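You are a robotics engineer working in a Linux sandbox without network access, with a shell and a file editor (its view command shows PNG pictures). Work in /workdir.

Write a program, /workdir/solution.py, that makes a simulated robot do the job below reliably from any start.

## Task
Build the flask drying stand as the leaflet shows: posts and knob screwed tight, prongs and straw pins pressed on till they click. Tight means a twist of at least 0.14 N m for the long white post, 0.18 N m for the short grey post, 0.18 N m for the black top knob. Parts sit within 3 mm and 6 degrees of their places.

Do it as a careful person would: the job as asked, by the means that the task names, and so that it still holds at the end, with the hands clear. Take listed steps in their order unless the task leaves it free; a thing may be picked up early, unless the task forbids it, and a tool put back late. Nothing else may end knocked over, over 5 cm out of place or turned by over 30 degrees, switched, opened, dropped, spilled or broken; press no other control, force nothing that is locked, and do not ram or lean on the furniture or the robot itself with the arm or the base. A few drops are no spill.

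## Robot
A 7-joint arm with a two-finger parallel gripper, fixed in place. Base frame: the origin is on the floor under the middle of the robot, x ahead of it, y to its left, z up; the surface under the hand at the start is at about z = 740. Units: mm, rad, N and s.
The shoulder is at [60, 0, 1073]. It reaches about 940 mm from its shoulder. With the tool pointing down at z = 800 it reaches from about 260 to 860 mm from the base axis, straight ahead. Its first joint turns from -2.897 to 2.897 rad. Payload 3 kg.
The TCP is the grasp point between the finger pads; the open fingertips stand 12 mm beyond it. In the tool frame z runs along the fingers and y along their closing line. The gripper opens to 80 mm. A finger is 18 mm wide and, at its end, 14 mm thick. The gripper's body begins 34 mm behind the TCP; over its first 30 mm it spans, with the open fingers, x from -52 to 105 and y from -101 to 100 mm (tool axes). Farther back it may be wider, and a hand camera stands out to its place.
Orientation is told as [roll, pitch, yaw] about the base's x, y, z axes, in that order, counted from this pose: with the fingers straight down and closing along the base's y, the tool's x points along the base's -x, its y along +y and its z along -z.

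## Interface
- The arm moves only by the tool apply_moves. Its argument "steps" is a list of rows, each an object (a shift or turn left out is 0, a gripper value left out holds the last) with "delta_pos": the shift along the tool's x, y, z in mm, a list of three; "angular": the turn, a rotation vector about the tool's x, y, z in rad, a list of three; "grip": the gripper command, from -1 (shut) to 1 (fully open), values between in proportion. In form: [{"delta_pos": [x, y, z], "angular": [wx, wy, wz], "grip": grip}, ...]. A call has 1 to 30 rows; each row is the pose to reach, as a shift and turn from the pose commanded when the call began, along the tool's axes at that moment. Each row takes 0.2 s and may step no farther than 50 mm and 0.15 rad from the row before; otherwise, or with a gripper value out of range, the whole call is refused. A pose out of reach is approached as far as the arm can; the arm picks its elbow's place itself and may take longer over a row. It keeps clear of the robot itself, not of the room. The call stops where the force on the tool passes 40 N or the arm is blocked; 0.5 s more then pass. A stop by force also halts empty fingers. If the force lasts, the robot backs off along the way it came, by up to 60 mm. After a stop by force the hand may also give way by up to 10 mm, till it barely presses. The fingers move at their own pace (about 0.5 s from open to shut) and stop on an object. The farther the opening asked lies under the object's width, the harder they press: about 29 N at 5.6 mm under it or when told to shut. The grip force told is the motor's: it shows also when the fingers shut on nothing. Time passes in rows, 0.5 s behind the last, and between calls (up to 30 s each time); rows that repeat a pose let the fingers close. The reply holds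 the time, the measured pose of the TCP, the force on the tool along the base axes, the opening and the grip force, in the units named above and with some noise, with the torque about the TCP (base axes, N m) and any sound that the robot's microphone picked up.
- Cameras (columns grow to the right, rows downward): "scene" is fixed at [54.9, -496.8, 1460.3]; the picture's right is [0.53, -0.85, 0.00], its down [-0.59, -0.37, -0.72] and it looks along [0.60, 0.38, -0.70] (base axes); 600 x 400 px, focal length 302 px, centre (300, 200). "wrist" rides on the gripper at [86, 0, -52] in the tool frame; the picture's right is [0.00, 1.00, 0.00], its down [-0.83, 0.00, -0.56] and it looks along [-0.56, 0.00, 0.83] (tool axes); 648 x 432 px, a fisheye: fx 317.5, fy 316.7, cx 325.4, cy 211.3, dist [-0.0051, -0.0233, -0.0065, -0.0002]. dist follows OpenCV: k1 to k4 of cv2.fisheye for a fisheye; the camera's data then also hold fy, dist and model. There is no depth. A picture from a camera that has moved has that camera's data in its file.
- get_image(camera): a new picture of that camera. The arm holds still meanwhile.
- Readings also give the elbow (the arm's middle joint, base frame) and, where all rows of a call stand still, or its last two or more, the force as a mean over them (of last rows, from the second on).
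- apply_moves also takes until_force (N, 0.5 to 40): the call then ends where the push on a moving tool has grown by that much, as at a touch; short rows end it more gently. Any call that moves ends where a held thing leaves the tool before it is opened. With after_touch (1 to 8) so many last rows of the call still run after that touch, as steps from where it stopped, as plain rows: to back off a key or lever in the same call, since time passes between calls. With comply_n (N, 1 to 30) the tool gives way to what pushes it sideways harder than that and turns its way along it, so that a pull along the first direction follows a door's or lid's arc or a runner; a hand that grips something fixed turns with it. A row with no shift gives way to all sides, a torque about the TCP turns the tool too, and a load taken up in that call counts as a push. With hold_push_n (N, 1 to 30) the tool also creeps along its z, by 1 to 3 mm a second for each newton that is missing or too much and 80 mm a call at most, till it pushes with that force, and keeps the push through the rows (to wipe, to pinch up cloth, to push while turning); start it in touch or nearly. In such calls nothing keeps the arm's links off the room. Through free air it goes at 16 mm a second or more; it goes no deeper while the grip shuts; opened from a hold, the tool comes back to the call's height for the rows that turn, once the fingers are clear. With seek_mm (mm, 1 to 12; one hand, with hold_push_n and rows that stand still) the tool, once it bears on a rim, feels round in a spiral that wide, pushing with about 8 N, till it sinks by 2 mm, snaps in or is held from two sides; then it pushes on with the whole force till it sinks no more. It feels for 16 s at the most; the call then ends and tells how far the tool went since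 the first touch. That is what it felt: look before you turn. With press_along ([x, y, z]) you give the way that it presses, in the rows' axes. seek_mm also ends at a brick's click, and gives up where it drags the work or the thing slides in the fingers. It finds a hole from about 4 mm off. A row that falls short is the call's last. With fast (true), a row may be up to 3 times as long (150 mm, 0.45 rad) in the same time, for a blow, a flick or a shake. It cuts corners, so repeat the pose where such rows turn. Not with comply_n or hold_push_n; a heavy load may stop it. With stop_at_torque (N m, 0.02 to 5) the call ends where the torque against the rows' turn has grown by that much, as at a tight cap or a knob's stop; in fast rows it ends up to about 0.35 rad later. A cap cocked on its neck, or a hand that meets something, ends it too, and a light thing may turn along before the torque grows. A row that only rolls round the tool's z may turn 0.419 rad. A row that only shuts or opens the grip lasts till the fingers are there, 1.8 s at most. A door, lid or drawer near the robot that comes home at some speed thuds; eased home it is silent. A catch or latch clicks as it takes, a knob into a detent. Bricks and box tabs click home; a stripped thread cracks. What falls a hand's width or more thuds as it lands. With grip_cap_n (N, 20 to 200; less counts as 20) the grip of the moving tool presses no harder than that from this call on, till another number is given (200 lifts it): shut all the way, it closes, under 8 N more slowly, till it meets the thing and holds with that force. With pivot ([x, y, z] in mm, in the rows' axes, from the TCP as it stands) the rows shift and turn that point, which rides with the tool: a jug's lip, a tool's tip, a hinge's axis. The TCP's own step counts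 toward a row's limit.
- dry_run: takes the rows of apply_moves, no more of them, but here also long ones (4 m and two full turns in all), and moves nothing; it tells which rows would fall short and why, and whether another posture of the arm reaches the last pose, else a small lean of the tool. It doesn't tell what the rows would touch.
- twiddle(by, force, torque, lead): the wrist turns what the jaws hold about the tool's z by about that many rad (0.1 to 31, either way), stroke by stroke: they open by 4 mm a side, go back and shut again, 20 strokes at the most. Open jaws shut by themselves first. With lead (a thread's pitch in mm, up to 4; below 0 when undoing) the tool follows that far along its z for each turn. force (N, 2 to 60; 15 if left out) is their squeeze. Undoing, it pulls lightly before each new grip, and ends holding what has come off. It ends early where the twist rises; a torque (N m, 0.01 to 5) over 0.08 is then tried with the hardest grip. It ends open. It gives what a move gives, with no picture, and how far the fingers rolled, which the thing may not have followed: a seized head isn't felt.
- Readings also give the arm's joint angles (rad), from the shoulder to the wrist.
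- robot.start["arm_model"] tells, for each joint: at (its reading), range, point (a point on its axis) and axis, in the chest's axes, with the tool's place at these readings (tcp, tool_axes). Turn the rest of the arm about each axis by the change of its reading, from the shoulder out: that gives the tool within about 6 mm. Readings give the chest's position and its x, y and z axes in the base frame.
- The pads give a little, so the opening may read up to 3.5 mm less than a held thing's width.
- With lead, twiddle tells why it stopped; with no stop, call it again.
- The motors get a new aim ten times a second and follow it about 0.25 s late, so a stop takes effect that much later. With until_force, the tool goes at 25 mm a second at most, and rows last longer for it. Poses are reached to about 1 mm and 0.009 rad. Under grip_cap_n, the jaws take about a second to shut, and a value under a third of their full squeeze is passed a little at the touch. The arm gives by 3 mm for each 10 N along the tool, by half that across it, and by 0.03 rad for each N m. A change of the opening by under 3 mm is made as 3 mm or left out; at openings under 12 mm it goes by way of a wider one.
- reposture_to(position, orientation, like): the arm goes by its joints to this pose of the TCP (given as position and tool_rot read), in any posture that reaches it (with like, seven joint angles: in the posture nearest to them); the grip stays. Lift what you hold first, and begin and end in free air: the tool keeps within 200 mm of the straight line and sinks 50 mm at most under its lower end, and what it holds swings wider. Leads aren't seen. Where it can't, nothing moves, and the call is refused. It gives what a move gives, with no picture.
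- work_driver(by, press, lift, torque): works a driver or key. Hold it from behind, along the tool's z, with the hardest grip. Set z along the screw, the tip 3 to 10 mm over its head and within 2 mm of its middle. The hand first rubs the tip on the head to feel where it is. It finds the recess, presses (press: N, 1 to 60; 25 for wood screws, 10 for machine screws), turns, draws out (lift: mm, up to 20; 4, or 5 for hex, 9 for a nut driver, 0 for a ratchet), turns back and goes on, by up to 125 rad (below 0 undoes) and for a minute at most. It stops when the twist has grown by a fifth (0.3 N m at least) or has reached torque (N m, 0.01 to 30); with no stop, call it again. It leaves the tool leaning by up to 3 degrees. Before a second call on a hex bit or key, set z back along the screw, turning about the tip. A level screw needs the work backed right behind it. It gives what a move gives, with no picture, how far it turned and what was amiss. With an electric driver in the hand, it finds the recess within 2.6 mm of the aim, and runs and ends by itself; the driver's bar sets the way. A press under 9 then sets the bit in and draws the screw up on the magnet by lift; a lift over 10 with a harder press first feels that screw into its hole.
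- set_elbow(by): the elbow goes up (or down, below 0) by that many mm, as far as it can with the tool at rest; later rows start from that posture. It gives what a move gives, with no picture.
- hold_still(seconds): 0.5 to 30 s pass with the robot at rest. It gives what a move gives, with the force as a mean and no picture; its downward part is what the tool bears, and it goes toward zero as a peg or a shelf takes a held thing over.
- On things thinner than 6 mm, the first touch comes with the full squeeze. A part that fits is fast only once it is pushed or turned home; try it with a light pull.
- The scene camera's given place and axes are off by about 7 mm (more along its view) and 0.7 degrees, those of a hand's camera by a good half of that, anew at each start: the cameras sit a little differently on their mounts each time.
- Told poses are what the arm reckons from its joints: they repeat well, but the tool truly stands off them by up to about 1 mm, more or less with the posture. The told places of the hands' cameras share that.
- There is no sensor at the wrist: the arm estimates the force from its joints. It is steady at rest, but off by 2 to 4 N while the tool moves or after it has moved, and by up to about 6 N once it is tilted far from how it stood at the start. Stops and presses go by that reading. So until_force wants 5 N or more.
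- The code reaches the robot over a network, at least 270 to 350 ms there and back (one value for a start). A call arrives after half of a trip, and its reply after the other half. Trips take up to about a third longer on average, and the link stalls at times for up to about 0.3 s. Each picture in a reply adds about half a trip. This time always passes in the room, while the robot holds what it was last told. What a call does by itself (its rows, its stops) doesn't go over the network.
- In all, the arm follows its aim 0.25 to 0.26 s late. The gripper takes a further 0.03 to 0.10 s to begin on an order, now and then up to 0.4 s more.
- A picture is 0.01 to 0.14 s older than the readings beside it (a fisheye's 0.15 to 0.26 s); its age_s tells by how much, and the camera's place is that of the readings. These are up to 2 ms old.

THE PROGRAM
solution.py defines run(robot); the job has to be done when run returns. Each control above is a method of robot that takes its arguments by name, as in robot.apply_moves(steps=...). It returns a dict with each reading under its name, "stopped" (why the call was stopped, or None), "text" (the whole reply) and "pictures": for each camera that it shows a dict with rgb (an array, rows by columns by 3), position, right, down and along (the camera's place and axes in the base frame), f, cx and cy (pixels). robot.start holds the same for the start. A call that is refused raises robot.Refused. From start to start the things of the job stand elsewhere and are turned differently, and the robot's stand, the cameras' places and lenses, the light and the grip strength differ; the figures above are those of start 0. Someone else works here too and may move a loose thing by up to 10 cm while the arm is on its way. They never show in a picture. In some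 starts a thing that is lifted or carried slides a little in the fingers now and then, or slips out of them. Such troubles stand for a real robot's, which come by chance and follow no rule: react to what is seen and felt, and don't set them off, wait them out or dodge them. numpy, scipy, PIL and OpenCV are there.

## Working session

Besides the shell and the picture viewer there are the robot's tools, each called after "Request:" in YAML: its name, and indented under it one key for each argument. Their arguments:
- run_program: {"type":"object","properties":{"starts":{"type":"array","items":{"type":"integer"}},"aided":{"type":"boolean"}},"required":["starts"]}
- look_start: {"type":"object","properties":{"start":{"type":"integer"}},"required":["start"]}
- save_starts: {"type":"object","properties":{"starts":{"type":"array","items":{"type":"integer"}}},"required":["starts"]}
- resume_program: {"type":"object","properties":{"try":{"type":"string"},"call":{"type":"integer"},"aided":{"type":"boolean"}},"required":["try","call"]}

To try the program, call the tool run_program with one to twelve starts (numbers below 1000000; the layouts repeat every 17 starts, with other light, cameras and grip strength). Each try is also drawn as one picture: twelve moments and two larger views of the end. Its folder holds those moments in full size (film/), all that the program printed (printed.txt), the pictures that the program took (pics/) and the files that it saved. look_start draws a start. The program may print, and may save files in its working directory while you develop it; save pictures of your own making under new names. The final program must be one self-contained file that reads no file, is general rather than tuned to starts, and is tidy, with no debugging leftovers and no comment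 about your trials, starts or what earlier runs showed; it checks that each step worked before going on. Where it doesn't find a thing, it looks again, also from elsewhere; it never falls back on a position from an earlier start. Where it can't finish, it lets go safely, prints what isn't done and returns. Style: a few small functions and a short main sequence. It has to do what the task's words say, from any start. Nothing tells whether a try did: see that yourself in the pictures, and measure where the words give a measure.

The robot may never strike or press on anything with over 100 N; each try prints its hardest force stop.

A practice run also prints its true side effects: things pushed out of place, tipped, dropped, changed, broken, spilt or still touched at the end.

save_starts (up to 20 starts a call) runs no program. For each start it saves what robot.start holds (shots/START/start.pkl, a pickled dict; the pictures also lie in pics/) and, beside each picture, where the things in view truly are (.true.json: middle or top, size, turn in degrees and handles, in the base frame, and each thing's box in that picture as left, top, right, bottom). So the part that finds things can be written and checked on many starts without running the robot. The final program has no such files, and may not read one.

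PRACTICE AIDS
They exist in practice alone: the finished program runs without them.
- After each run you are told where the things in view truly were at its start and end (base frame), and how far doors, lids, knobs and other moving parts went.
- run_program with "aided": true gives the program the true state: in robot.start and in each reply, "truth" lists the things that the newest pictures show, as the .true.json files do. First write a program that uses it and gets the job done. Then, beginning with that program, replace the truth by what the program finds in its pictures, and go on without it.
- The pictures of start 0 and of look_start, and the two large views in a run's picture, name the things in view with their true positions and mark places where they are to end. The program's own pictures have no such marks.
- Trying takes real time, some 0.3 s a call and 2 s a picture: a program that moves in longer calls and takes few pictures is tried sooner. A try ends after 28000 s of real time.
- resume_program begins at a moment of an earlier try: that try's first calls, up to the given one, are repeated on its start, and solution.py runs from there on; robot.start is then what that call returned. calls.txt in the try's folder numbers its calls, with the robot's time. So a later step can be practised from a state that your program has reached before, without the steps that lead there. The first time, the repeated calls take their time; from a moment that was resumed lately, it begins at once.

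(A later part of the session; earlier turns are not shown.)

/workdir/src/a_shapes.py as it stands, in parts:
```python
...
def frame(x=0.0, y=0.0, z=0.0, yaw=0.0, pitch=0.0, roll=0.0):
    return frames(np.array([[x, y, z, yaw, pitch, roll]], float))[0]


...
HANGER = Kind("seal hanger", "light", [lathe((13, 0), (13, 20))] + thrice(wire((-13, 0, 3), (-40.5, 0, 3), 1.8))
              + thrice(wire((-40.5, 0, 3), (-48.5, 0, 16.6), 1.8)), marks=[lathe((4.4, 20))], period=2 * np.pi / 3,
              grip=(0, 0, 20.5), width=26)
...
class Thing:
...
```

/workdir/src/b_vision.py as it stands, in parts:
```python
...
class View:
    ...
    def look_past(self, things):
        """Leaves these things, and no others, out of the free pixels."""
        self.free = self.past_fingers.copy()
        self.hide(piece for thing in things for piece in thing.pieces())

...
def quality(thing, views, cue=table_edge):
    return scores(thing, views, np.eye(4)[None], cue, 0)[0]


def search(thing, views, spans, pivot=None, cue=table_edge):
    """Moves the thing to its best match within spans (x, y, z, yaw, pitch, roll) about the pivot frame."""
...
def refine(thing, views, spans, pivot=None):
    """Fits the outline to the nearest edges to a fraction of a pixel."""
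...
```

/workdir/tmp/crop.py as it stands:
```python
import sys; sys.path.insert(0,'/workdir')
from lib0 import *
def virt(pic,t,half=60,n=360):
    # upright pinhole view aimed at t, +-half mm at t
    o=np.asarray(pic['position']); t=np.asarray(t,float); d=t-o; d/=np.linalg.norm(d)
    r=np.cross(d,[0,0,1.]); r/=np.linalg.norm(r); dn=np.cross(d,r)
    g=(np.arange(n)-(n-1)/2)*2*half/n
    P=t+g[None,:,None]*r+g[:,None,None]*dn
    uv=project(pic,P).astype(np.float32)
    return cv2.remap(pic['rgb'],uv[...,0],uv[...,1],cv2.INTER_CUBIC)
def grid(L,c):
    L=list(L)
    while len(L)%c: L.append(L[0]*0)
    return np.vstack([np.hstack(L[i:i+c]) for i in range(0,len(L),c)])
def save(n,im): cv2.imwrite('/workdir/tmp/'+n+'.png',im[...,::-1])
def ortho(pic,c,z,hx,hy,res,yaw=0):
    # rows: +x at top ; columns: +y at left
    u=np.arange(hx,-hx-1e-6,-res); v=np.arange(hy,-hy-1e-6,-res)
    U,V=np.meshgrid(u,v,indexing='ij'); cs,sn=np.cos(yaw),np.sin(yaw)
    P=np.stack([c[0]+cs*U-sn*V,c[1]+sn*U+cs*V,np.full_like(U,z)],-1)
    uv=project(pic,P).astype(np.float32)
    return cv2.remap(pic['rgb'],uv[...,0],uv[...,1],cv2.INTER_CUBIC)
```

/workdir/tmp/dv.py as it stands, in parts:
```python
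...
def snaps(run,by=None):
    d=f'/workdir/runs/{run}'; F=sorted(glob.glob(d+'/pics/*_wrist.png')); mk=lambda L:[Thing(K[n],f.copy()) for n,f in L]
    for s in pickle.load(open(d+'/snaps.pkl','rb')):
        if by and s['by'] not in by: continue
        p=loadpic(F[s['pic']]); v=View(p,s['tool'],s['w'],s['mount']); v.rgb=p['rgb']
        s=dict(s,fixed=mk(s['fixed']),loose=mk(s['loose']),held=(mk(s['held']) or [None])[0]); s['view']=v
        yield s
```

View /workdir/tmp/a.png

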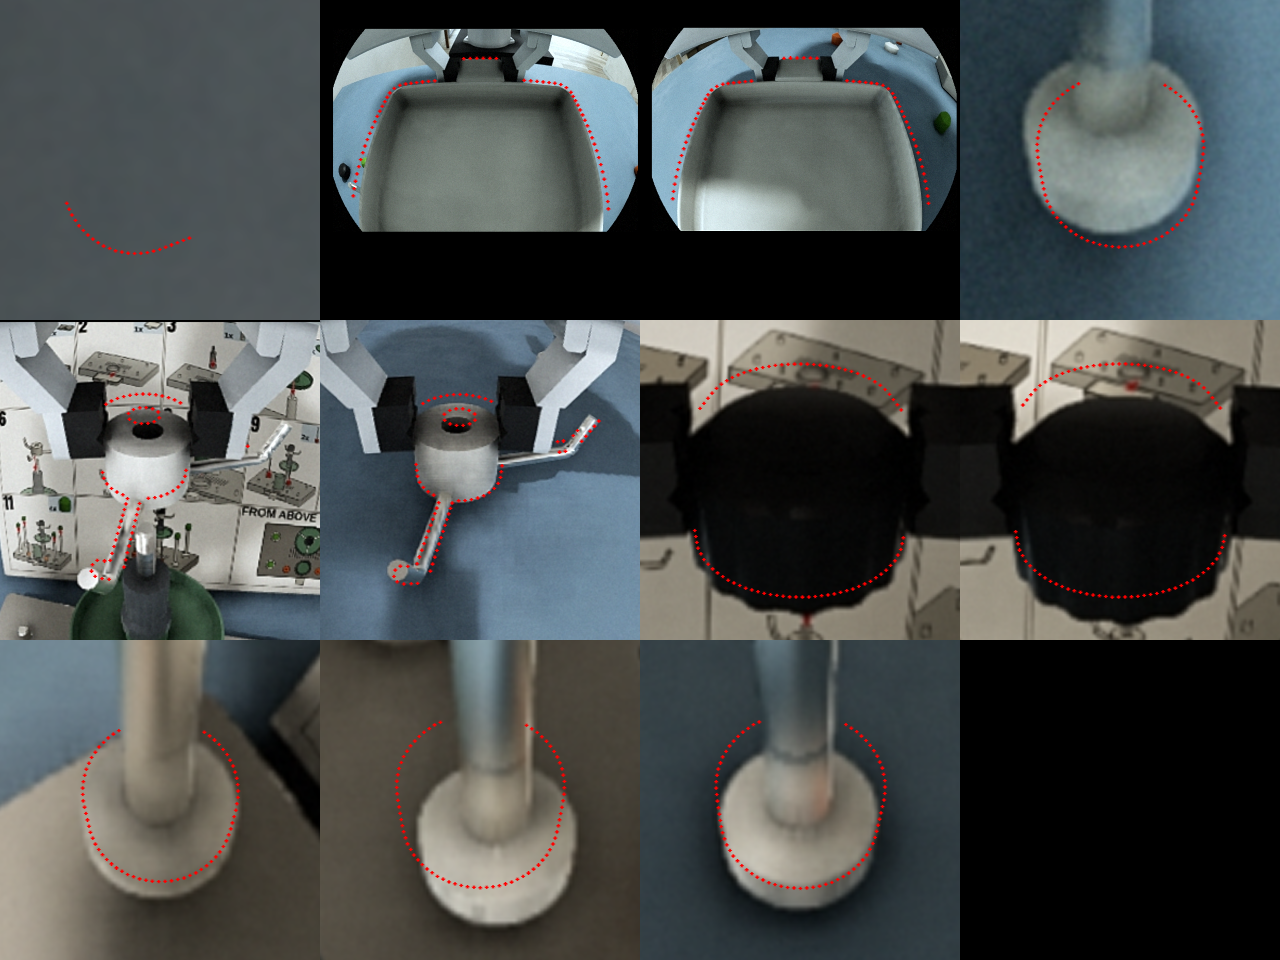

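```bash
cd /workdir/tmp && cat > t13.py <<'EOF'
from dv import *
for run in sys.argv[1:]:
  print(run); last=None
  for s in snaps(run,['line_up','set_aside','pick_up']):
    if s['by']=='pick_up': last=None; continue
    if last is not None: continue
    last=1
    v=s['view']; t=Thing(s['held'].kind,s['tool']@s['held'].frame); f0=t.frame.copy(); v.look_past([]); q0=quality(t,[v],any_edge)
    L=np.array([[1,0,0,0],[0,1,0,0],[0,0,1,0],[0,0,0,1.]]); piv=frame(*s['tool'][:3,3],np.arctan2(-s['tool'][0,1],s['tool'][1,1]))
    a=Thing(t.kind,f0); search(a,[v],(3,2,0,0,0,0),piv,any_edge); refine(a,[v],(2,1,0,0.05 if t.kind is HANGER else 0,0,0),piv); qa=quality(a,[v],any_edge)
    b=Thing(t.kind,f0); search(b,[v],(3,1,9,0,0,0),piv,any_edge); refine(b,[v],(1.5,1,3,0.05 if t.kind is HANGER else 0,0.02,0),piv); qb=quality(b,[v],any_edge)
    inv=np.linalg.inv(piv); d=lambda x:(inv@x.frame)[:3,3]-(inv@f0)[:3,3]
    print('  %3d %-10s %-16s q0 %.2f xy'%(s['pic'],s['by'],t.kind.name,q0),d(a)[:2].round(1),'%.2f'%qa,' xyz',d(b).round(1),'tilt %.2f'%np.arcsin((inv@b.frame)[0,2]),'%.2f'%qb,'<<<' if np.abs(d(b)).max()>2 else '')
EOF
python t13.py 020_start{1,3,7} > o1.txt & python t13.py 020_start{2,4,8} > o2.txt; wait; cat o1.txt o2.txt
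```

```text
020_start1
   13 set_aside  short grey post  q0 0.65 xy [-0.3  1. ] 0.88  xyz [-0.3  1.   0.1] tilt -0.01 0.87 
   16 set_aside  prong tip        q0 0.91 xy [0.1 1. ] 0.92  xyz [0.1 1.  0.4] tilt -0.06 0.92 
   19 line_up    drip tray        q0 0.67 xy [1.  1.2] 0.77  xyz [ 1.1  1.2 -3.5] tilt 0.04 0.78 <<<
   23 set_aside  long white post  q0 0.57 xy [-1.1  1.3] 0.94  xyz [-1.1  1.3  0.4] tilt -0.01 0.95 
   26 line_up    long white post  q0 0.85 xy [1.2 0. ] 0.90  xyz [0.8 0.  1. ] tilt -0.02 0.91 
   30 line_up    lid dish         q0 0.82 xy [0.6 1. ] 0.96  xyz [0.6 1.  0.1] tilt -0.01 0.95 
   34 line_up    short grey post  q0 0.67 xy [0.7 0.9] 0.94  xyz [0.7 1.  0.2] tilt -0.01 0.94 
   38 line_up    seal hanger      q0 0.62 xy [-0.8  0.8] 0.77  xyz [-0.1  0.8 -0.5] tilt -0.00 0.78 
   42 line_up    top knob         q0 0.78 xy [0.6 1.1] 0.90  xyz [-1.   1.   0.8] tilt 0.07 0.91 
   46 line_up    brush cup        q0 0.59 xy [0.1 1.2] 0.79  xyz [-0.7  1.2  1.1] tilt -0.00 0.97 
   50 line_up    straw pin        q0 0.93 xy [0.7 0.9] 0.93  xyz [ 1.4  0.9 -1.2] tilt -0.01 0.93 
   54 line_up    straw pin        q0 0.92 xy [ 1.1 -0.3] 0.93  xyz [ 0.4 -0.3  1.2] tilt -0.00 0.93 
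   58 line_up    flask prong      q0 0.67 xy [ 1.  -0.2] 0.69  xyz [ 0.3 -0.2  1.5] tilt -0.01 0.69 
   68 set_aside  flask prong      q0 0.85 xy [0.9 0.7] 0.92  xyz [-0.7  0.7  3.7] tilt -0.01 0.92 <<<
   77 set_aside  flask prong      q0 0.64 xy [ 1.  -1.8] 0.67  xyz [-4.8 -1.3 13.8] tilt 0.02 0.93 <<<
   86 line_up    flask prong      q0 0.77 xy [-1.1  0.5] 0.86  xyz [-1.9  0.5  1.8] tilt -0.02 0.87 
   96 set_aside  flask prong      q0 0.57 xy [0.7 2.5] 0.63  xyz [-5.   1.6 13.7] tilt 0.02 0.93 <<<
  105 set_aside  flask prong      q0 0.77 xy [1.5 0.7] 0.92  xyz [0.2 0.7 2.9] tilt -0.01 0.92 <<<
  114 line_up    flask prong      q0 0.89 xy [-0.2  0.5] 0.91  xyz [-0.9  0.5  1.6] tilt -0.00 0.91 
  124 set_aside  flask prong      q0 0.75 xy [ 0.7 -0.7] 0.79  xyz [ 0.6 -0.8  1.3] tilt 0.00 0.79 
  127 set_aside  flask prong      q0 0.59 xy [2.2 0.9] 0.90  xyz [-0.2  0.8  5.5] tilt -0.00 0.92 <<<
  136 set_aside  flask prong      q0 0.65 xy [-0.1 -0.3] 0.65  xyz [-5.8 -0.6 14. ] tilt 0.04 0.92 <<<
  145 line_up    flask prong      q0 0.51 xy [-0.7  1.3] 0.82  xyz [-1.   1.3  0.7] tilt 0.01 0.83 
  167 line_up    prong tip        q0 0.66 xy [2.2 0.5] 0.91  xyz [1.6 0.5 0.7] tilt -0.02 0.91 
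  185 line_up    prong tip        q0 0.91 xy [0.6 0.7] 0.92  xyz [-0.6  0.8  1.2] tilt -0.04 0.92 
020_start3
   13 set_aside  lid dish         q0 0.92 xy [-0.1  0.8] 0.95  xyz [-0.5  0.8 -0.2] tilt -0.01 0.96 
   16 set_aside  straw pin        q0 0.93 xy [-0.1  1.1] 0.93  xyz [-1.5  1.   2. ] tilt -0.00 0.93 <<<
   19 set_aside  prong tip        q0 0.79 xy [2.1 0.8] 0.91  xyz [2.1 0.8 0.4] tilt -0.06 0.91 <<<
   22 line_up    drip tray        q0 0.33 xy [-2.5  1.9] 0.59  xyz [-0.4 -0.7 -3.6] tilt -0.04 0.96 <<<
   32 line_up    drip tray        q0 0.75 xy [1.7 1.1] 0.77  xyz [ 1.4  1.1 -3.7] tilt 0.05 0.82 <<<
   36 set_aside  long white post  q0 0.85 xy [-0.4  0.3] 0.88  xyz [-0.7  0.3  0.7] tilt -0.02 0.89 
   39 line_up    long white post  q0 0.87 xy [-0.2  0.4] 0.91  xyz [-0.2  0.4  0.5] tilt -0.02 0.91 
   43 line_up    lid dish         q0 0.88 xy [-0.3  0.8] 0.93  xyz [ 0.1  0.7 -0.4] tilt -0.01 0.94 
   47 line_up    short grey post  q0 0.75 xy [0.3 0.9] 0.93  xyz [ 0.5  0.9 -0.3] tilt 0.00 0.93 
   51 line_up    seal hanger      q0 0.63 xy [-0.2  0.9] 0.72  xyz [-0.3  0.9  0. ] tilt 0.00 0.71 
   55 line_up    top knob         q0 0.82 xy [-0.2  1. ] 0.93  xyz [-0.3  1.  -0.2] tilt 0.05 0.94 
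   59 line_up    brush cup        q0 0.71 xy [0.1 1. ] 0.80  xyz [-0.8  0.9  1.1] tilt -0.00 0.97 
   63 line_up    straw pin        q0 0.93 xy [ 1.  -0.2] 0.93  xyz [ 1.5 -0.2 -1. ] tilt -0.01 0.92 
   67 line_up    straw pin        q0 0.92 xy [-0.6  1.6] 0.93  xyz [ 0.4  1.5 -1.3] tilt -0.03 0.93 
   89 line_up    flask prong      q0 0.74 xy [ 1.2 -0.8] 0.86  xyz [ 0.5 -0.8  1.4] tilt 0.01 0.86 
   99 set_aside  flask prong      q0 0.88 xy [1.  0.2] 0.91  xyz [-1.   0.2  4. ] tilt 0.01 0.92 <<<
  108 set_aside  flask prong      q0 0.48 xy [2.6 1.5] 0.75  xyz [-2.1  1.3 10.4] tilt 0.01 0.92 <<<
  117 line_up    flask prong      q0 0.83 xy [ 0.2 -0.2] 0.85  xyz [-0.8 -0.2  2.2] tilt -0.02 0.85 <<<
020_start7
   25 set_aside  lid dish         q0 0.95 xy [ 0.1 -0. ] 0.94  xyz [-0.1 -0.1  0.2] tilt -0.00 0.96 
   28 set_aside  prong tip        q0 0.89 xy [ 1.  -0.8] 0.92  xyz [-0.2 -0.9  1.1] tilt -0.02 0.92 
   31 line_up    drip tray        q0 0.62 xy [ 1.9 -1. ] 0.80  xyz [ 0.9 -1.  -3.4] tilt 0.05 0.82 <<<
   35 line_up    long white post  q0 0.72 xy [-0.6 -0.6] 0.87  xyz [-1.1 -0.6  0.9] tilt -0.01 0.87 
   39 line_up    lid dish         q0 0.80 xy [-0.7 -0.9] 0.97  xyz [-0.7 -0.8  0.4] tilt -0.01 0.96 
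   43 line_up    short grey post  q0 0.84 xy [ 0.4 -0.7] 0.93  xyz [ 0.5 -0.7  0.2] tilt -0.02 0.93 
   47 line_up    seal hanger      q0 0.26 xy [-3.4 -0.4] 0.43  xyz [ 0.  -1.2 -5.2] tilt -0.02 0.67 <<<
   71 line_up    seal hanger      q0 0.47 xy [-0.8 -1.3] 0.72  xyz [-0.5 -1.3 -0.3] tilt 0.01 0.73 
020_start2
   13 set_aside  flask prong      q0 0.84 xy [0.2 1.1] 0.92  xyz [-0.2  1.1  0.7] tilt 0.01 0.92 
   16 line_up    drip tray        q0 0.74 xy [0.2 0.7] 0.77  xyz [-0.8  0.7 -3.3] tilt 0.05 0.85 <<<
   20 line_up    long white post  q0 0.57 xy [0.2 1. ] 0.91  xyz [-0.4  1.   1. ] tilt -0.00 0.91 
   24 line_up    lid dish         q0 0.24 xy [0.4 2.1] 0.22  xyz [ 2.8 -0.7 12.9] tilt 0.01 0.35 <<<
   28 set_aside  short grey post  q0 0.00 xy [-3. -2.] 0.00  xyz [ -4.   -1.3 -12. ] tilt -0.00 0.00 <<<
   31 line_up    short grey post  q0 0.00 xy [-3. -2.] 0.00  xyz [ -4.   -1.3 -12. ] tilt -0.01 0.00 <<<
   35 line_up    seal hanger      q0 0.00 xy [-3. -2.] 0.00  xyz [ -4.   -1.3 -12. ] tilt -0.00 0.00 <<<
   39 line_up    top knob         q0 0.00 xy [-3. -2.] 0.00  xyz [ -4.   -1.3 -12. ] tilt -0.00 0.00 <<<
   43 line_up    brush cup        q0 0.00 xy [-3. -2.] 0.00  xyz [ -4.   -1.3 -12. ] tilt -0.00 0.00 <<<
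   47 line_up    straw pin        q0 0.00 xy [-3. -2.] 0.00  xyz [ -4.   -1.3 -12. ] tilt -0.00 0.00 <<<
   57 set_aside  straw pin        q0 0.00 xy [-3. -2.] 0.00  xyz [ -4.   -1.3 -12. ] tilt -0.00 0.00 <<<
   66 set_aside  straw pin        q0 0.06 xy [-1.8  1.1] 0.08  xyz [-0.4  0.4 -2.8] tilt 0.00 0.07 <<<
   75 line_up    straw pin        q0 0.00 xy [-3. -2.] 0.00  xyz [ -4.   -1.3 -12. ] tilt -0.00 0.00 <<<
   97 line_up    flask prong      q0 0.29 xy [ 6.3 -3.9] 0.60  xyz [5.2 0.1 8.2] tilt 0.01 0.66 <<<
  107 set_aside  flask prong      q0 0.03 xy [ 3.4 -1.1] 0.04  xyz [-2.5  1.2 -8.9] tilt 0.00 0.05 <<<
  116 set_aside  flask prong      q0 0.08 xy [-2.6  0.5] 0.08  xyz [  3.7   2.  -12.4] tilt -0.01 0.10 <<<
  125 line_up    flask prong      q0 0.16 xy [-6.  1.] 0.24  xyz [ -0.4  -0.9 -18.2] tilt -0.01 0.44 <<<
  135 set_aside  flask prong      q0 0.11 xy [-2.   0.9] 0.11  xyz [-3.   1.6  0.8] tilt -0.01 0.11 <<<
  144 set_aside  flask prong      q0 0.05 xy [ 3.6 -0.5] 0.06  xyz [ 3.7 -0.6  0.4] tilt 0.00 0.06 <<<
  153 line_up    flask prong      q0 0.27 xy [-0.9 -0.6] 0.30  xyz [-2.4  0.   7.6] tilt -0.00 0.27 <<<
  163 set_aside  flask prong      q0 0.04 xy [ 3.  -1.5] 0.05  xyz [2.5 0.4 1.5] tilt 0.00 0.05 <<<
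  172 set_aside  flask prong      q0 0.08 xy [1.1 2.6] 0.09  xyz [ 2.9  1.2 -4.5] tilt 0.00 0.09 <<<
  181 line_up    flask prong      q0 0.15 xy [-1.1 -4.1] 0.18  xyz [  4.2  -1.5 -13.5] tilt -0.01 0.31 <<<
  203 line_up    prong tip        q0 0.00 xy [-10.1   4.6] 0.43  xyz [-3.9 -0.6 -7.6] tilt 0.03 0.53 <<<
  213 line_up    prong tip        q0 0.17 xy [-7.3  6.2] 0.26  xyz [-2.6  0.9 -3.6] tilt -0.00 0.19 <<<
  224 line_up    prong tip        q0 0.00 xy [-3. -2.] 0.00  xyz [ -4.   -1.3 -12. ] tilt 0.00 0.00 <<<
  234 line_up    prong tip        q0 0.00 xy [-3. -2.] 0.00  xyz [ -4.   -1.3 -12. ] tilt -0.00 0.00 <<<
020_start4
   13 set_aside  flask prong      q0 0.92 xy [0.1 0. ] 0.92  xyz [-0.8  0.1  2.1] tilt -0.02 0.92 <<<
   16 set_aside  top knob         q0 0.90 xy [-0.3 -0.7] 0.93  xyz [-0.4 -0.7 -0.1] tilt 0.03 0.93 
   19 line_up    drip tray        q0 0.77 xy [0.7 1.1] 0.94  xyz [0.4 1.  0.2] tilt -0.00 0.94 
   23 line_up    long white post  q0 0.87 xy [-0.1 -0.2] 0.88  xyz [-0.3 -0.2  0.7] tilt -0.01 0.89 
   27 line_up    lid dish         q0 0.91 xy [-0.6 -0.7] 0.96  xyz [-0.5 -0.7 -0.1] tilt -0.01 0.96 
   31 set_aside  short grey post  q0 0.80 xy [ 0.3 -0.4] 0.83  xyz [ 0.5 -0.4  0.1] tilt -0.02 0.83 
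   34 line_up    short grey post  q0 0.77 xy [ 0.2 -1. ] 0.92  xyz [-0.1 -1.   0.5] tilt -0.01 0.92 
   38 line_up    seal hanger      q0 0.70 xy [-0.3 -0.7] 0.72  xyz [-0.3 -0.5 -0.1] tilt 0.01 0.73 
   42 line_up    top knob         q0 0.74 xy [ 1.7 -0.8] 0.93  xyz [ 0.7 -0.8  0.5] tilt 0.04 0.93 
   46 line_up    brush cup        q0 0.79 xy [ 1.  -0.5] 0.82  xyz [ 0.1 -0.5  1.1] tilt 0.00 0.97 
   50 line_up    straw pin        q0 0.93 xy [ 0.2 -0.5] 0.93  xyz [ 0.8 -0.6 -1.2] tilt -0.01 0.93 
   54 line_up    straw pin        q0 0.93 xy [-0.3 -0.2] 0.93  xyz [-0.2 -0.2 -0. ] tilt -0.00 0.93 
   58 line_up    flask prong      q0 0.65 xy [-1.4 -0.7] 0.87  xyz [-2.1 -0.6  1.5] tilt 0.02 0.87 <<<
   68 set_aside  flask prong      q0 0.62 xy [ 2.3 -1.3] 0.88  xyz [-0.3 -1.1  6.4] tilt 0.00 0.92 <<<
   77 set_aside  flask prong      q0 0.80 xy [ 1.3 -0.5] 0.90  xyz [-0.9 -0.4  5.3] tilt 0.00 0.92 <<<
   86 line_up    flask prong      q0 0.69 xy [-0.9 -0.9] 0.88  xyz [-1.8 -0.9  2.2] tilt 0.01 0.89 <<<
   96 set_aside  flask prong      q0 0.48 xy [2.7 1.4] 0.62  xyz [-3.4  0.8 15.2] tilt 0.01 0.93 <<<
  105 set_aside  flask prong      q0 0.84 xy [1.2 0.1] 0.90  xyz [-1.   0.1  4.8] tilt -0.00 0.92 <<<
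  114 line_up    flask prong      q0 0.86 xy [-0.5 -0.2] 0.87  xyz [-1.5 -0.2  2.2] tilt -0.01 0.88 <<<
  124 set_aside  flask prong      q0 0.72 xy [ 1.8 -0.6] 0.89  xyz [-0.5 -0.5  5.4] tilt -0.00 0.91 <<<
  133 set_aside  flask prong      q0 0.83 xy [ 0.9 -0.4] 0.89  xyz [-1.4 -0.4  5.5] tilt -0.00 0.91 <<<
  142 line_up    flask prong      q0 0.87 xy [ 0.3 -0. ] 0.87  xyz [-0.7  0.   2.1] tilt 0.00 0.88 <<<
  164 line_up    prong tip        q0 0.92 xy [ 1.3 -0.1] 0.92  xyz [ 0.5 -0.1  1.1] tilt -0.04 0.92 
  174 line_up    prong tip        q0 0.85 xy [ 2.2 -0.1] 0.92  xyz [ 0.5 -0.2  1.6] tilt -0.03 0.92 
  185 line_up    prong tip        q0 0.77 xy [ 2.3 -0.4] 0.92  xyz [-0.  -0.3  2.2] tilt -0.04 0.92 <<<
  196 line_up    prong tip        q0 0.87 xy [ 1.4 -0.2] 0.92  xyz [-0.3 -0.3  1.7] tilt -0.04 0.92 
  206 line_up    prong tip        q0 0.81 xy [ 1.6 -0.4] 0.92  xyz [-0.4 -0.5  1.7] tilt -0.04 0.92 
  217 line_up    prong tip        q0 0.90 xy [ 1.1 -0.3] 0.91  xyz [-0.  -0.3  1. ] tilt -0.03 0.91 
020_start8
   13 set_aside  top knob         q0 0.68 xy [-1.1  0.5] 0.75  xyz [ 2.6  0.7 -3.8] tilt 0.06 0.75 <<<
   16 line_up    drip tray        q0 0.79 xy [ 0.6 -0.1] 0.76  xyz [ 0.1 -0.2 -3.8] tilt 0.05 0.81 <<<
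   20 line_up    long white post  q0 0.79 xy [-0.9  0.4] 0.89  xyz [-0.8  0.4  0.2] tilt -0.01 0.89 
   24 line_up    lid dish         q0 0.94 xy [-0.1 -0.1] 0.92  xyz [ 0.3 -0.1 -0.3] tilt -0.01 0.94 
   28 line_up    short grey post  q0 0.75 xy [-1.3  0. ] 0.83  xyz [ 0.7  0.  -3.2] tilt -0.00 0.94 <<<
   32 line_up    seal hanger      q0 0.52 xy [-1.3 -0.3] 0.77  xyz [-0.4 -0.4 -0.6] tilt -0.01 0.77 
   36 line_up    top knob         q0 0.49 xy [-3.   0.1] 0.67  xyz [-0.2  0.1 -3.6] tilt 0.05 0.94 <<<
   46 line_up    top knob         q0 0.41 xy [-4.6 -0.2] 0.68  xyz [-1.5 -0.1 -4.6] tilt 0.07 0.94 <<<
   56 line_up    top knob         q0 0.84 xy [-0.8 -0.4] 0.92  xyz [-0.7 -0.4 -0.4] tilt 0.04 0.93 
   60 line_up    brush cup        q0 0.87 xy [-0.  -0.3] 0.87  xyz [-0.8 -0.3  0.8] tilt -0.00 0.97 
   64 line_up    straw pin        q0 0.93 xy [-0.5  0. ] 0.93  xyz [ 0.1  0.1 -1. ] tilt 0.02 0.93 
   68 line_up    straw pin        q0 0.93 xy [ 1.  -0.4] 0.93  xyz [ 2.7 -0.3 -2.2] tilt -0.02 0.93 <<<
   72 line_up    flask prong      q0 0.48 xy [-0.7  0.6] 0.60  xyz [-1.1  0.6  0.8] tilt 0.00 0.61 
   82 set_aside  flask prong      q0 0.71 xy [-0.6 -1. ] 0.82  xyz [-4.4 -1.   8.1] tilt 0.02 0.92 <<<
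   91 set_aside  flask prong      q0 0.75 xy [ 0.6 -1.3] 0.90  xyz [-1.3 -1.3  4.1] tilt 0.00 0.92 <<<
  100 line_up    flask prong      q0 0.39 xy [-3.4  0.2] 0.70  xyz [-4.3  0.4  3.5] tilt -0.00 0.73 <<<
  110 line_up    flask prong      q0 0.72 xy [-0.2  0.3] 0.75  xyz [-1.1  0.4  1.9] tilt -0.01 0.77 
  120 set_aside  flask prong      q0 0.66 xy [1.3 0.1] 0.69  xyz [-4.  -0.3 12.1] tilt 0.03 0.92 <<<
  129 line_up    flask prong      q0 0.85 xy [ 0.  -0.2] 0.85  xyz [-0.7 -0.2  1.2] tilt 0.01 0.85 
  139 set_aside  flask prong      q0 0.74 xy [-0.1 -0.1] 0.74  xyz [ 0.4 -0.2  6.8] tilt -0.00 0.73 <<<
  142 set_aside  flask prong      q0 0.92 xy [-0.1  0.2] 0.92  xyz [-1.5  0.2  2.6] tilt 0.01 0.92 <<<
  151 set_aside  flask prong      q0 0.90 xy [-0.1 -0.5] 0.91  xyz [-1.6 -0.5  3.1] tilt 0.00 0.92 <<<
  160 line_up    flask prong      q0 0.22 xy [-4. -3.] 0.38  xyz [ -1.7  -3.3 -14.7] tilt -0.00 0.90 <<<
```

```bash
cd /workdir && ls && wc -l src/*.py && cat build.sh && cat src/a_shapes.py
```

```text
__pycache__
arm0.py
arm1.py
build.sh
lib0.py
pics
runs
shots
solution.py
src
start0
tmp
  175 src/a_shapes.py
  273 src/b_vision.py
  173 src/c_reach.py
   97 src/d_arm.py
   98 src/e_bench.py
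  286 src/f_steps.py
   67 src/z_dev.py
 1169 total
#!/bin/bash
cd /workdir; if [ "$1" = final ]; then cat src/[a-y]_*.py > solution.py; else cat src/[a-z]_*.py > solution.py; fi; python -m py_compile solution.py && wc -l solution.py
"""Builds the flask drying stand from its loose parts, guided by the wrist camera and by feel.

Lengths are in mm, angles in rad. A tool pose is (x, y, z, yaw, pitch); a frame is a 4 x 4 matrix.
"""
from dataclasses import dataclass, field
from functools import cached_property, lru_cache
from itertools import product

import cv2
import numpy as np
from scipy import ndimage
from scipy.optimize import least_squares, linear_sum_assignment
from scipy.spatial import ConvexHull, cKDTree
from scipy.spatial.transform import Rotation

TABLE = 740.0
SHOULDER = np.array([60.0, 0.0, 1073.0])
FINGERS_DOWN = np.diag([-1.0, 1.0, -1.0, 1.0])


class Trouble(Exception):
    """Something did not go as planned."""


# ---------------------------------------------------------------- frames

def frames(rows):
    """One frame for each row of (x, y, z, yaw, pitch) or (x, y, z, yaw, pitch, roll)."""
    result = np.tile(np.eye(4), (len(rows), 1, 1))
    result[:, :3, :3] = Rotation.from_euler("ZYX"[:rows.shape[1] - 3], rows[:, 3:]).as_matrix()
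    result[:, :3, 3] = rows[:, :3]
    return result


def frame(x=0.0, y=0.0, z=0.0, yaw=0.0, pitch=0.0, roll=0.0):
    return frames(np.array([[x, y, z, yaw, pitch, roll]], float))[0]


def tool_frame(pose):
    return frame(*pose) @ FINGERS_DOWN


def apply(matrix, points):
    """Moves points by a frame, or by each of a stack of frames."""
    shift = matrix[:3, 3] if matrix.ndim == 2 else matrix[:, None, :3, 3]
    return np.asarray(points) @ matrix[..., :3, :3].swapaxes(-1, -2) + shift


def heading(matrix):
    return np.arctan2(matrix[1, 0], matrix[0, 0])


def wrap(angle, period=2 * np.pi):
    return (angle + period / 2) % period - period / 2


def grid(*axes):
    return np.stack(np.meshgrid(*axes, indexing="ij"), -1).reshape(-1, len(axes)).astype(float)


# ---------------------------------------------------------------- shapes, as convex pieces

def lathe(*profile):
    """A piece turned about z from (radius, height) pairs."""
    turn = np.linspace(0, 2 * np.pi, 32, endpoint=False)
    return np.vstack([np.c_[r * np.cos(turn), r * np.sin(turn), np.full(32, z)] for r, z in profile])


def slab(xs, ys, zs, rounding=0.0):
    corners = grid((xs[0] + rounding, xs[1] - rounding), (ys[0] + rounding, ys[1] - rounding), zs)
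    return (corners[:, None] + lathe((rounding, 0))[::2]).reshape(-1, 3) if rounding else corners


def wire(start, end, radius):
    ball = np.array([d for d in product((-1, 0, 1), repeat=3) if any(d)])
    ball = radius * ball / np.linalg.norm(ball, axis=1)[:, None]
    return np.vstack([ball + start, ball + end])


def thrice(piece):
    return [apply(frame(yaw=k * 2 * np.pi / 3), piece) for k in range(3)]


def skin(pieces, spacing):
    """Points all over the surface of the pieces."""
    found = []
    for piece in pieces:
        planes = ConvexHull(piece).equations
        points = grid(*[np.linspace(a, b, int((b - a) / spacing) + 2) for a, b in zip(piece.min(0), piece.max(0))])
        outside = points @ planes[:, :3].T + planes[:, 3]
        depth = outside.max(1)
        found.append((points - depth[:, None] * planes[outside.argmax(1), :3])[np.abs(depth) < spacing / 2])
    return np.vstack(found)


def fingers(opening):
    pad = slab((-9, 9), (0, 14), (-10, 12))
    knuckle = np.vstack([grid((-10, 10), (7, 16), (0,)), grid((-14, 14), (10, 44), (-28, -45))])
    return [(piece + [0, opening / 2, 0]) * [1, side, 1] for piece in (pad, knuckle) for side in (-1, 1)]


PALM = slab((-34, 34), (-103, 103), (-50, -33))
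HOUSING = [slab((-33, 33), (-102, 102), (-130, -33.5)), lathe((52, -130), (52, -250)),
           np.vstack([slab((-55, -25), (-51, 51), (-45,)), slab((-61, -25), (-51, 51), (-110, -62))]),
           np.vstack([slab((25, 100), (-21, 21), (-49,)), slab((25, 120), (-21, 21), (-125, -75))])]


@dataclass(eq=False)
class Kind:
    name: str
    colour: str
    body: list                                    # pieces whose outline shows well
    faint: list = field(default_factory=list)     # pieces that are hard to see, such as chrome
    marks: list = field(default_factory=list)     # flat dark patches
    period: float = 0.0                           # turn after which it looks the same; 0 if round
    grip: tuple = (0.0, 0.0, 0.0)                 # where the fingers take it
    width: float = 0.0                            # its thickness there

    @cached_property
    def radius(self):
        return np.abs(self.body[0][:, :2]).max()

    @cached_property
    def skin(self):
        return skin(self.body + self.faint, 6)


def post(shoulder):
    return dict(body=[lathe((14, 0), (14, 13), (11, 17.5)), lathe((11, 14), (11, shoulder - 0.5))],
                faint=[lathe((4, shoulder), (4, shoulder + 32))], grip=(0, 0, shoulder + 1), width=22)


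STUDS = [(40, 0), (-58, 56), (-58, -56), (45, 112), (45, -112), (-45, 112), (-45, -112)]
BASE = Kind("base", "light", [slab((-84.7, 84.7), (-149.4, 149.4), (0, 37.2), 6.3)],
            [lathe((4, 38), (4, 51)) + [*stud, 0] for stud in STUDS] + [lathe((28, 38), (28, 50)) + [-50, 0, 0]],
            marks=[slab((-17.8, 16), (y - 1.05, y + 1.05), (37.9,)) for y in range(-54, 55, 9)], period=2 * np.pi)
LEAFLET = Kind("leaflet", "light", [np.vstack([slab((0, 1), (-211, 211), (0,)), slab((135, 136), (-211, 211), (267,))])],
               [np.vstack([slab((8, 200), (-208, 208), (0,)), slab((138, 139), (-208, 208), (262,))])], period=2 * np.pi)
TRAY = Kind("drip tray", "light",
            [np.vstack([slab((-55.2, 55.2), (-61, 61), (17,), 8.5), slab((-53.3, 53.3), (-59.5, 59.5), (3,), 8.5)]),
             slab((-80.2, -54), (-15, 15), (1, 19), 1)], period=2 * np.pi, grip=(-68, 0, 17), width=30)
LONG_POST = Kind("long white post", "light", **post(78))
GREY_POST = Kind("short grey post", "dark", **post(52))
DISH = Kind("lid dish", "green", [lathe((43.3, 0), (48.1, 9.3)), lathe((13, 0), (13, 20))], marks=[lathe((4.4, 20))],
            grip=(0, 0, 17), width=26)
HANGER = Kind("seal hanger", "light", [lathe((13, 0), (13, 20))] + thrice(wire((-13, 0, 3), (-40.5, 0, 3), 1.8))
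              + thrice(wire((-40.5, 0, 3), (-48.5, 0, 16.6), 1.8)), marks=[lathe((4.4, 20))], period=2 * np.pi / 3,
              grip=(0, 0, 20.5), width=26)
KNOB = Kind("top knob", "dark", [lathe((15.2, 0), (16, 16), (12, 21.5))], grip=(0, 0, 15), width=32)
CUP = Kind("brush cup", "green", [lathe((23, 0), (23, 71.5))], grip=(0, 0, 60), width=46)
PIN = Kind("straw pin", "orange", [lathe((11, 0), (11.4, 15.3), (3, 20))], [lathe((2, 20), (2, 100))],
           grip=(0, 0, 85), width=4)
PRONG = Kind("flask prong", "light", [lathe((14.8, 0), (15, 12.7), (7, 18))],
             [lathe((6, 18), (6, 127)), lathe((4, 127), (4, 139))], grip=(0, 0, 118), width=12)
TIP = Kind("prong tip", "lime", [lathe((9.6, 0), (10.3, 6), (10.3, 16), (6.6, 21.8), (3, 24))],
           grip=(0, 0, 14), width=21)
PARTS = (TRAY, DISH, TIP, PIN, LONG_POST, HANGER, PRONG, GREY_POST, KNOB, CUP)    # the easiest to see first

# Each colour against the table, as log red/green, log blue/green and log brightness.
COLOURS = {"light": (0.14, -0.11, 0.4), "dark": (0.11, -0.09, -0.5), "green": (-0.1, -0.3, 0.0),
           "lime": (-0.25, -0.95, 0.0), "orange": (0.7, -0.65, -0.1)}


@dataclass(eq=False)
class Thing:
    kind: Kind
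    frame: np.ndarray

    @property
    def at(self):
        return self.frame[:3, 3]

    def pieces(self):
        return [apply(self.frame, piece) for piece in self.kind.body + self.kind.faint]
```

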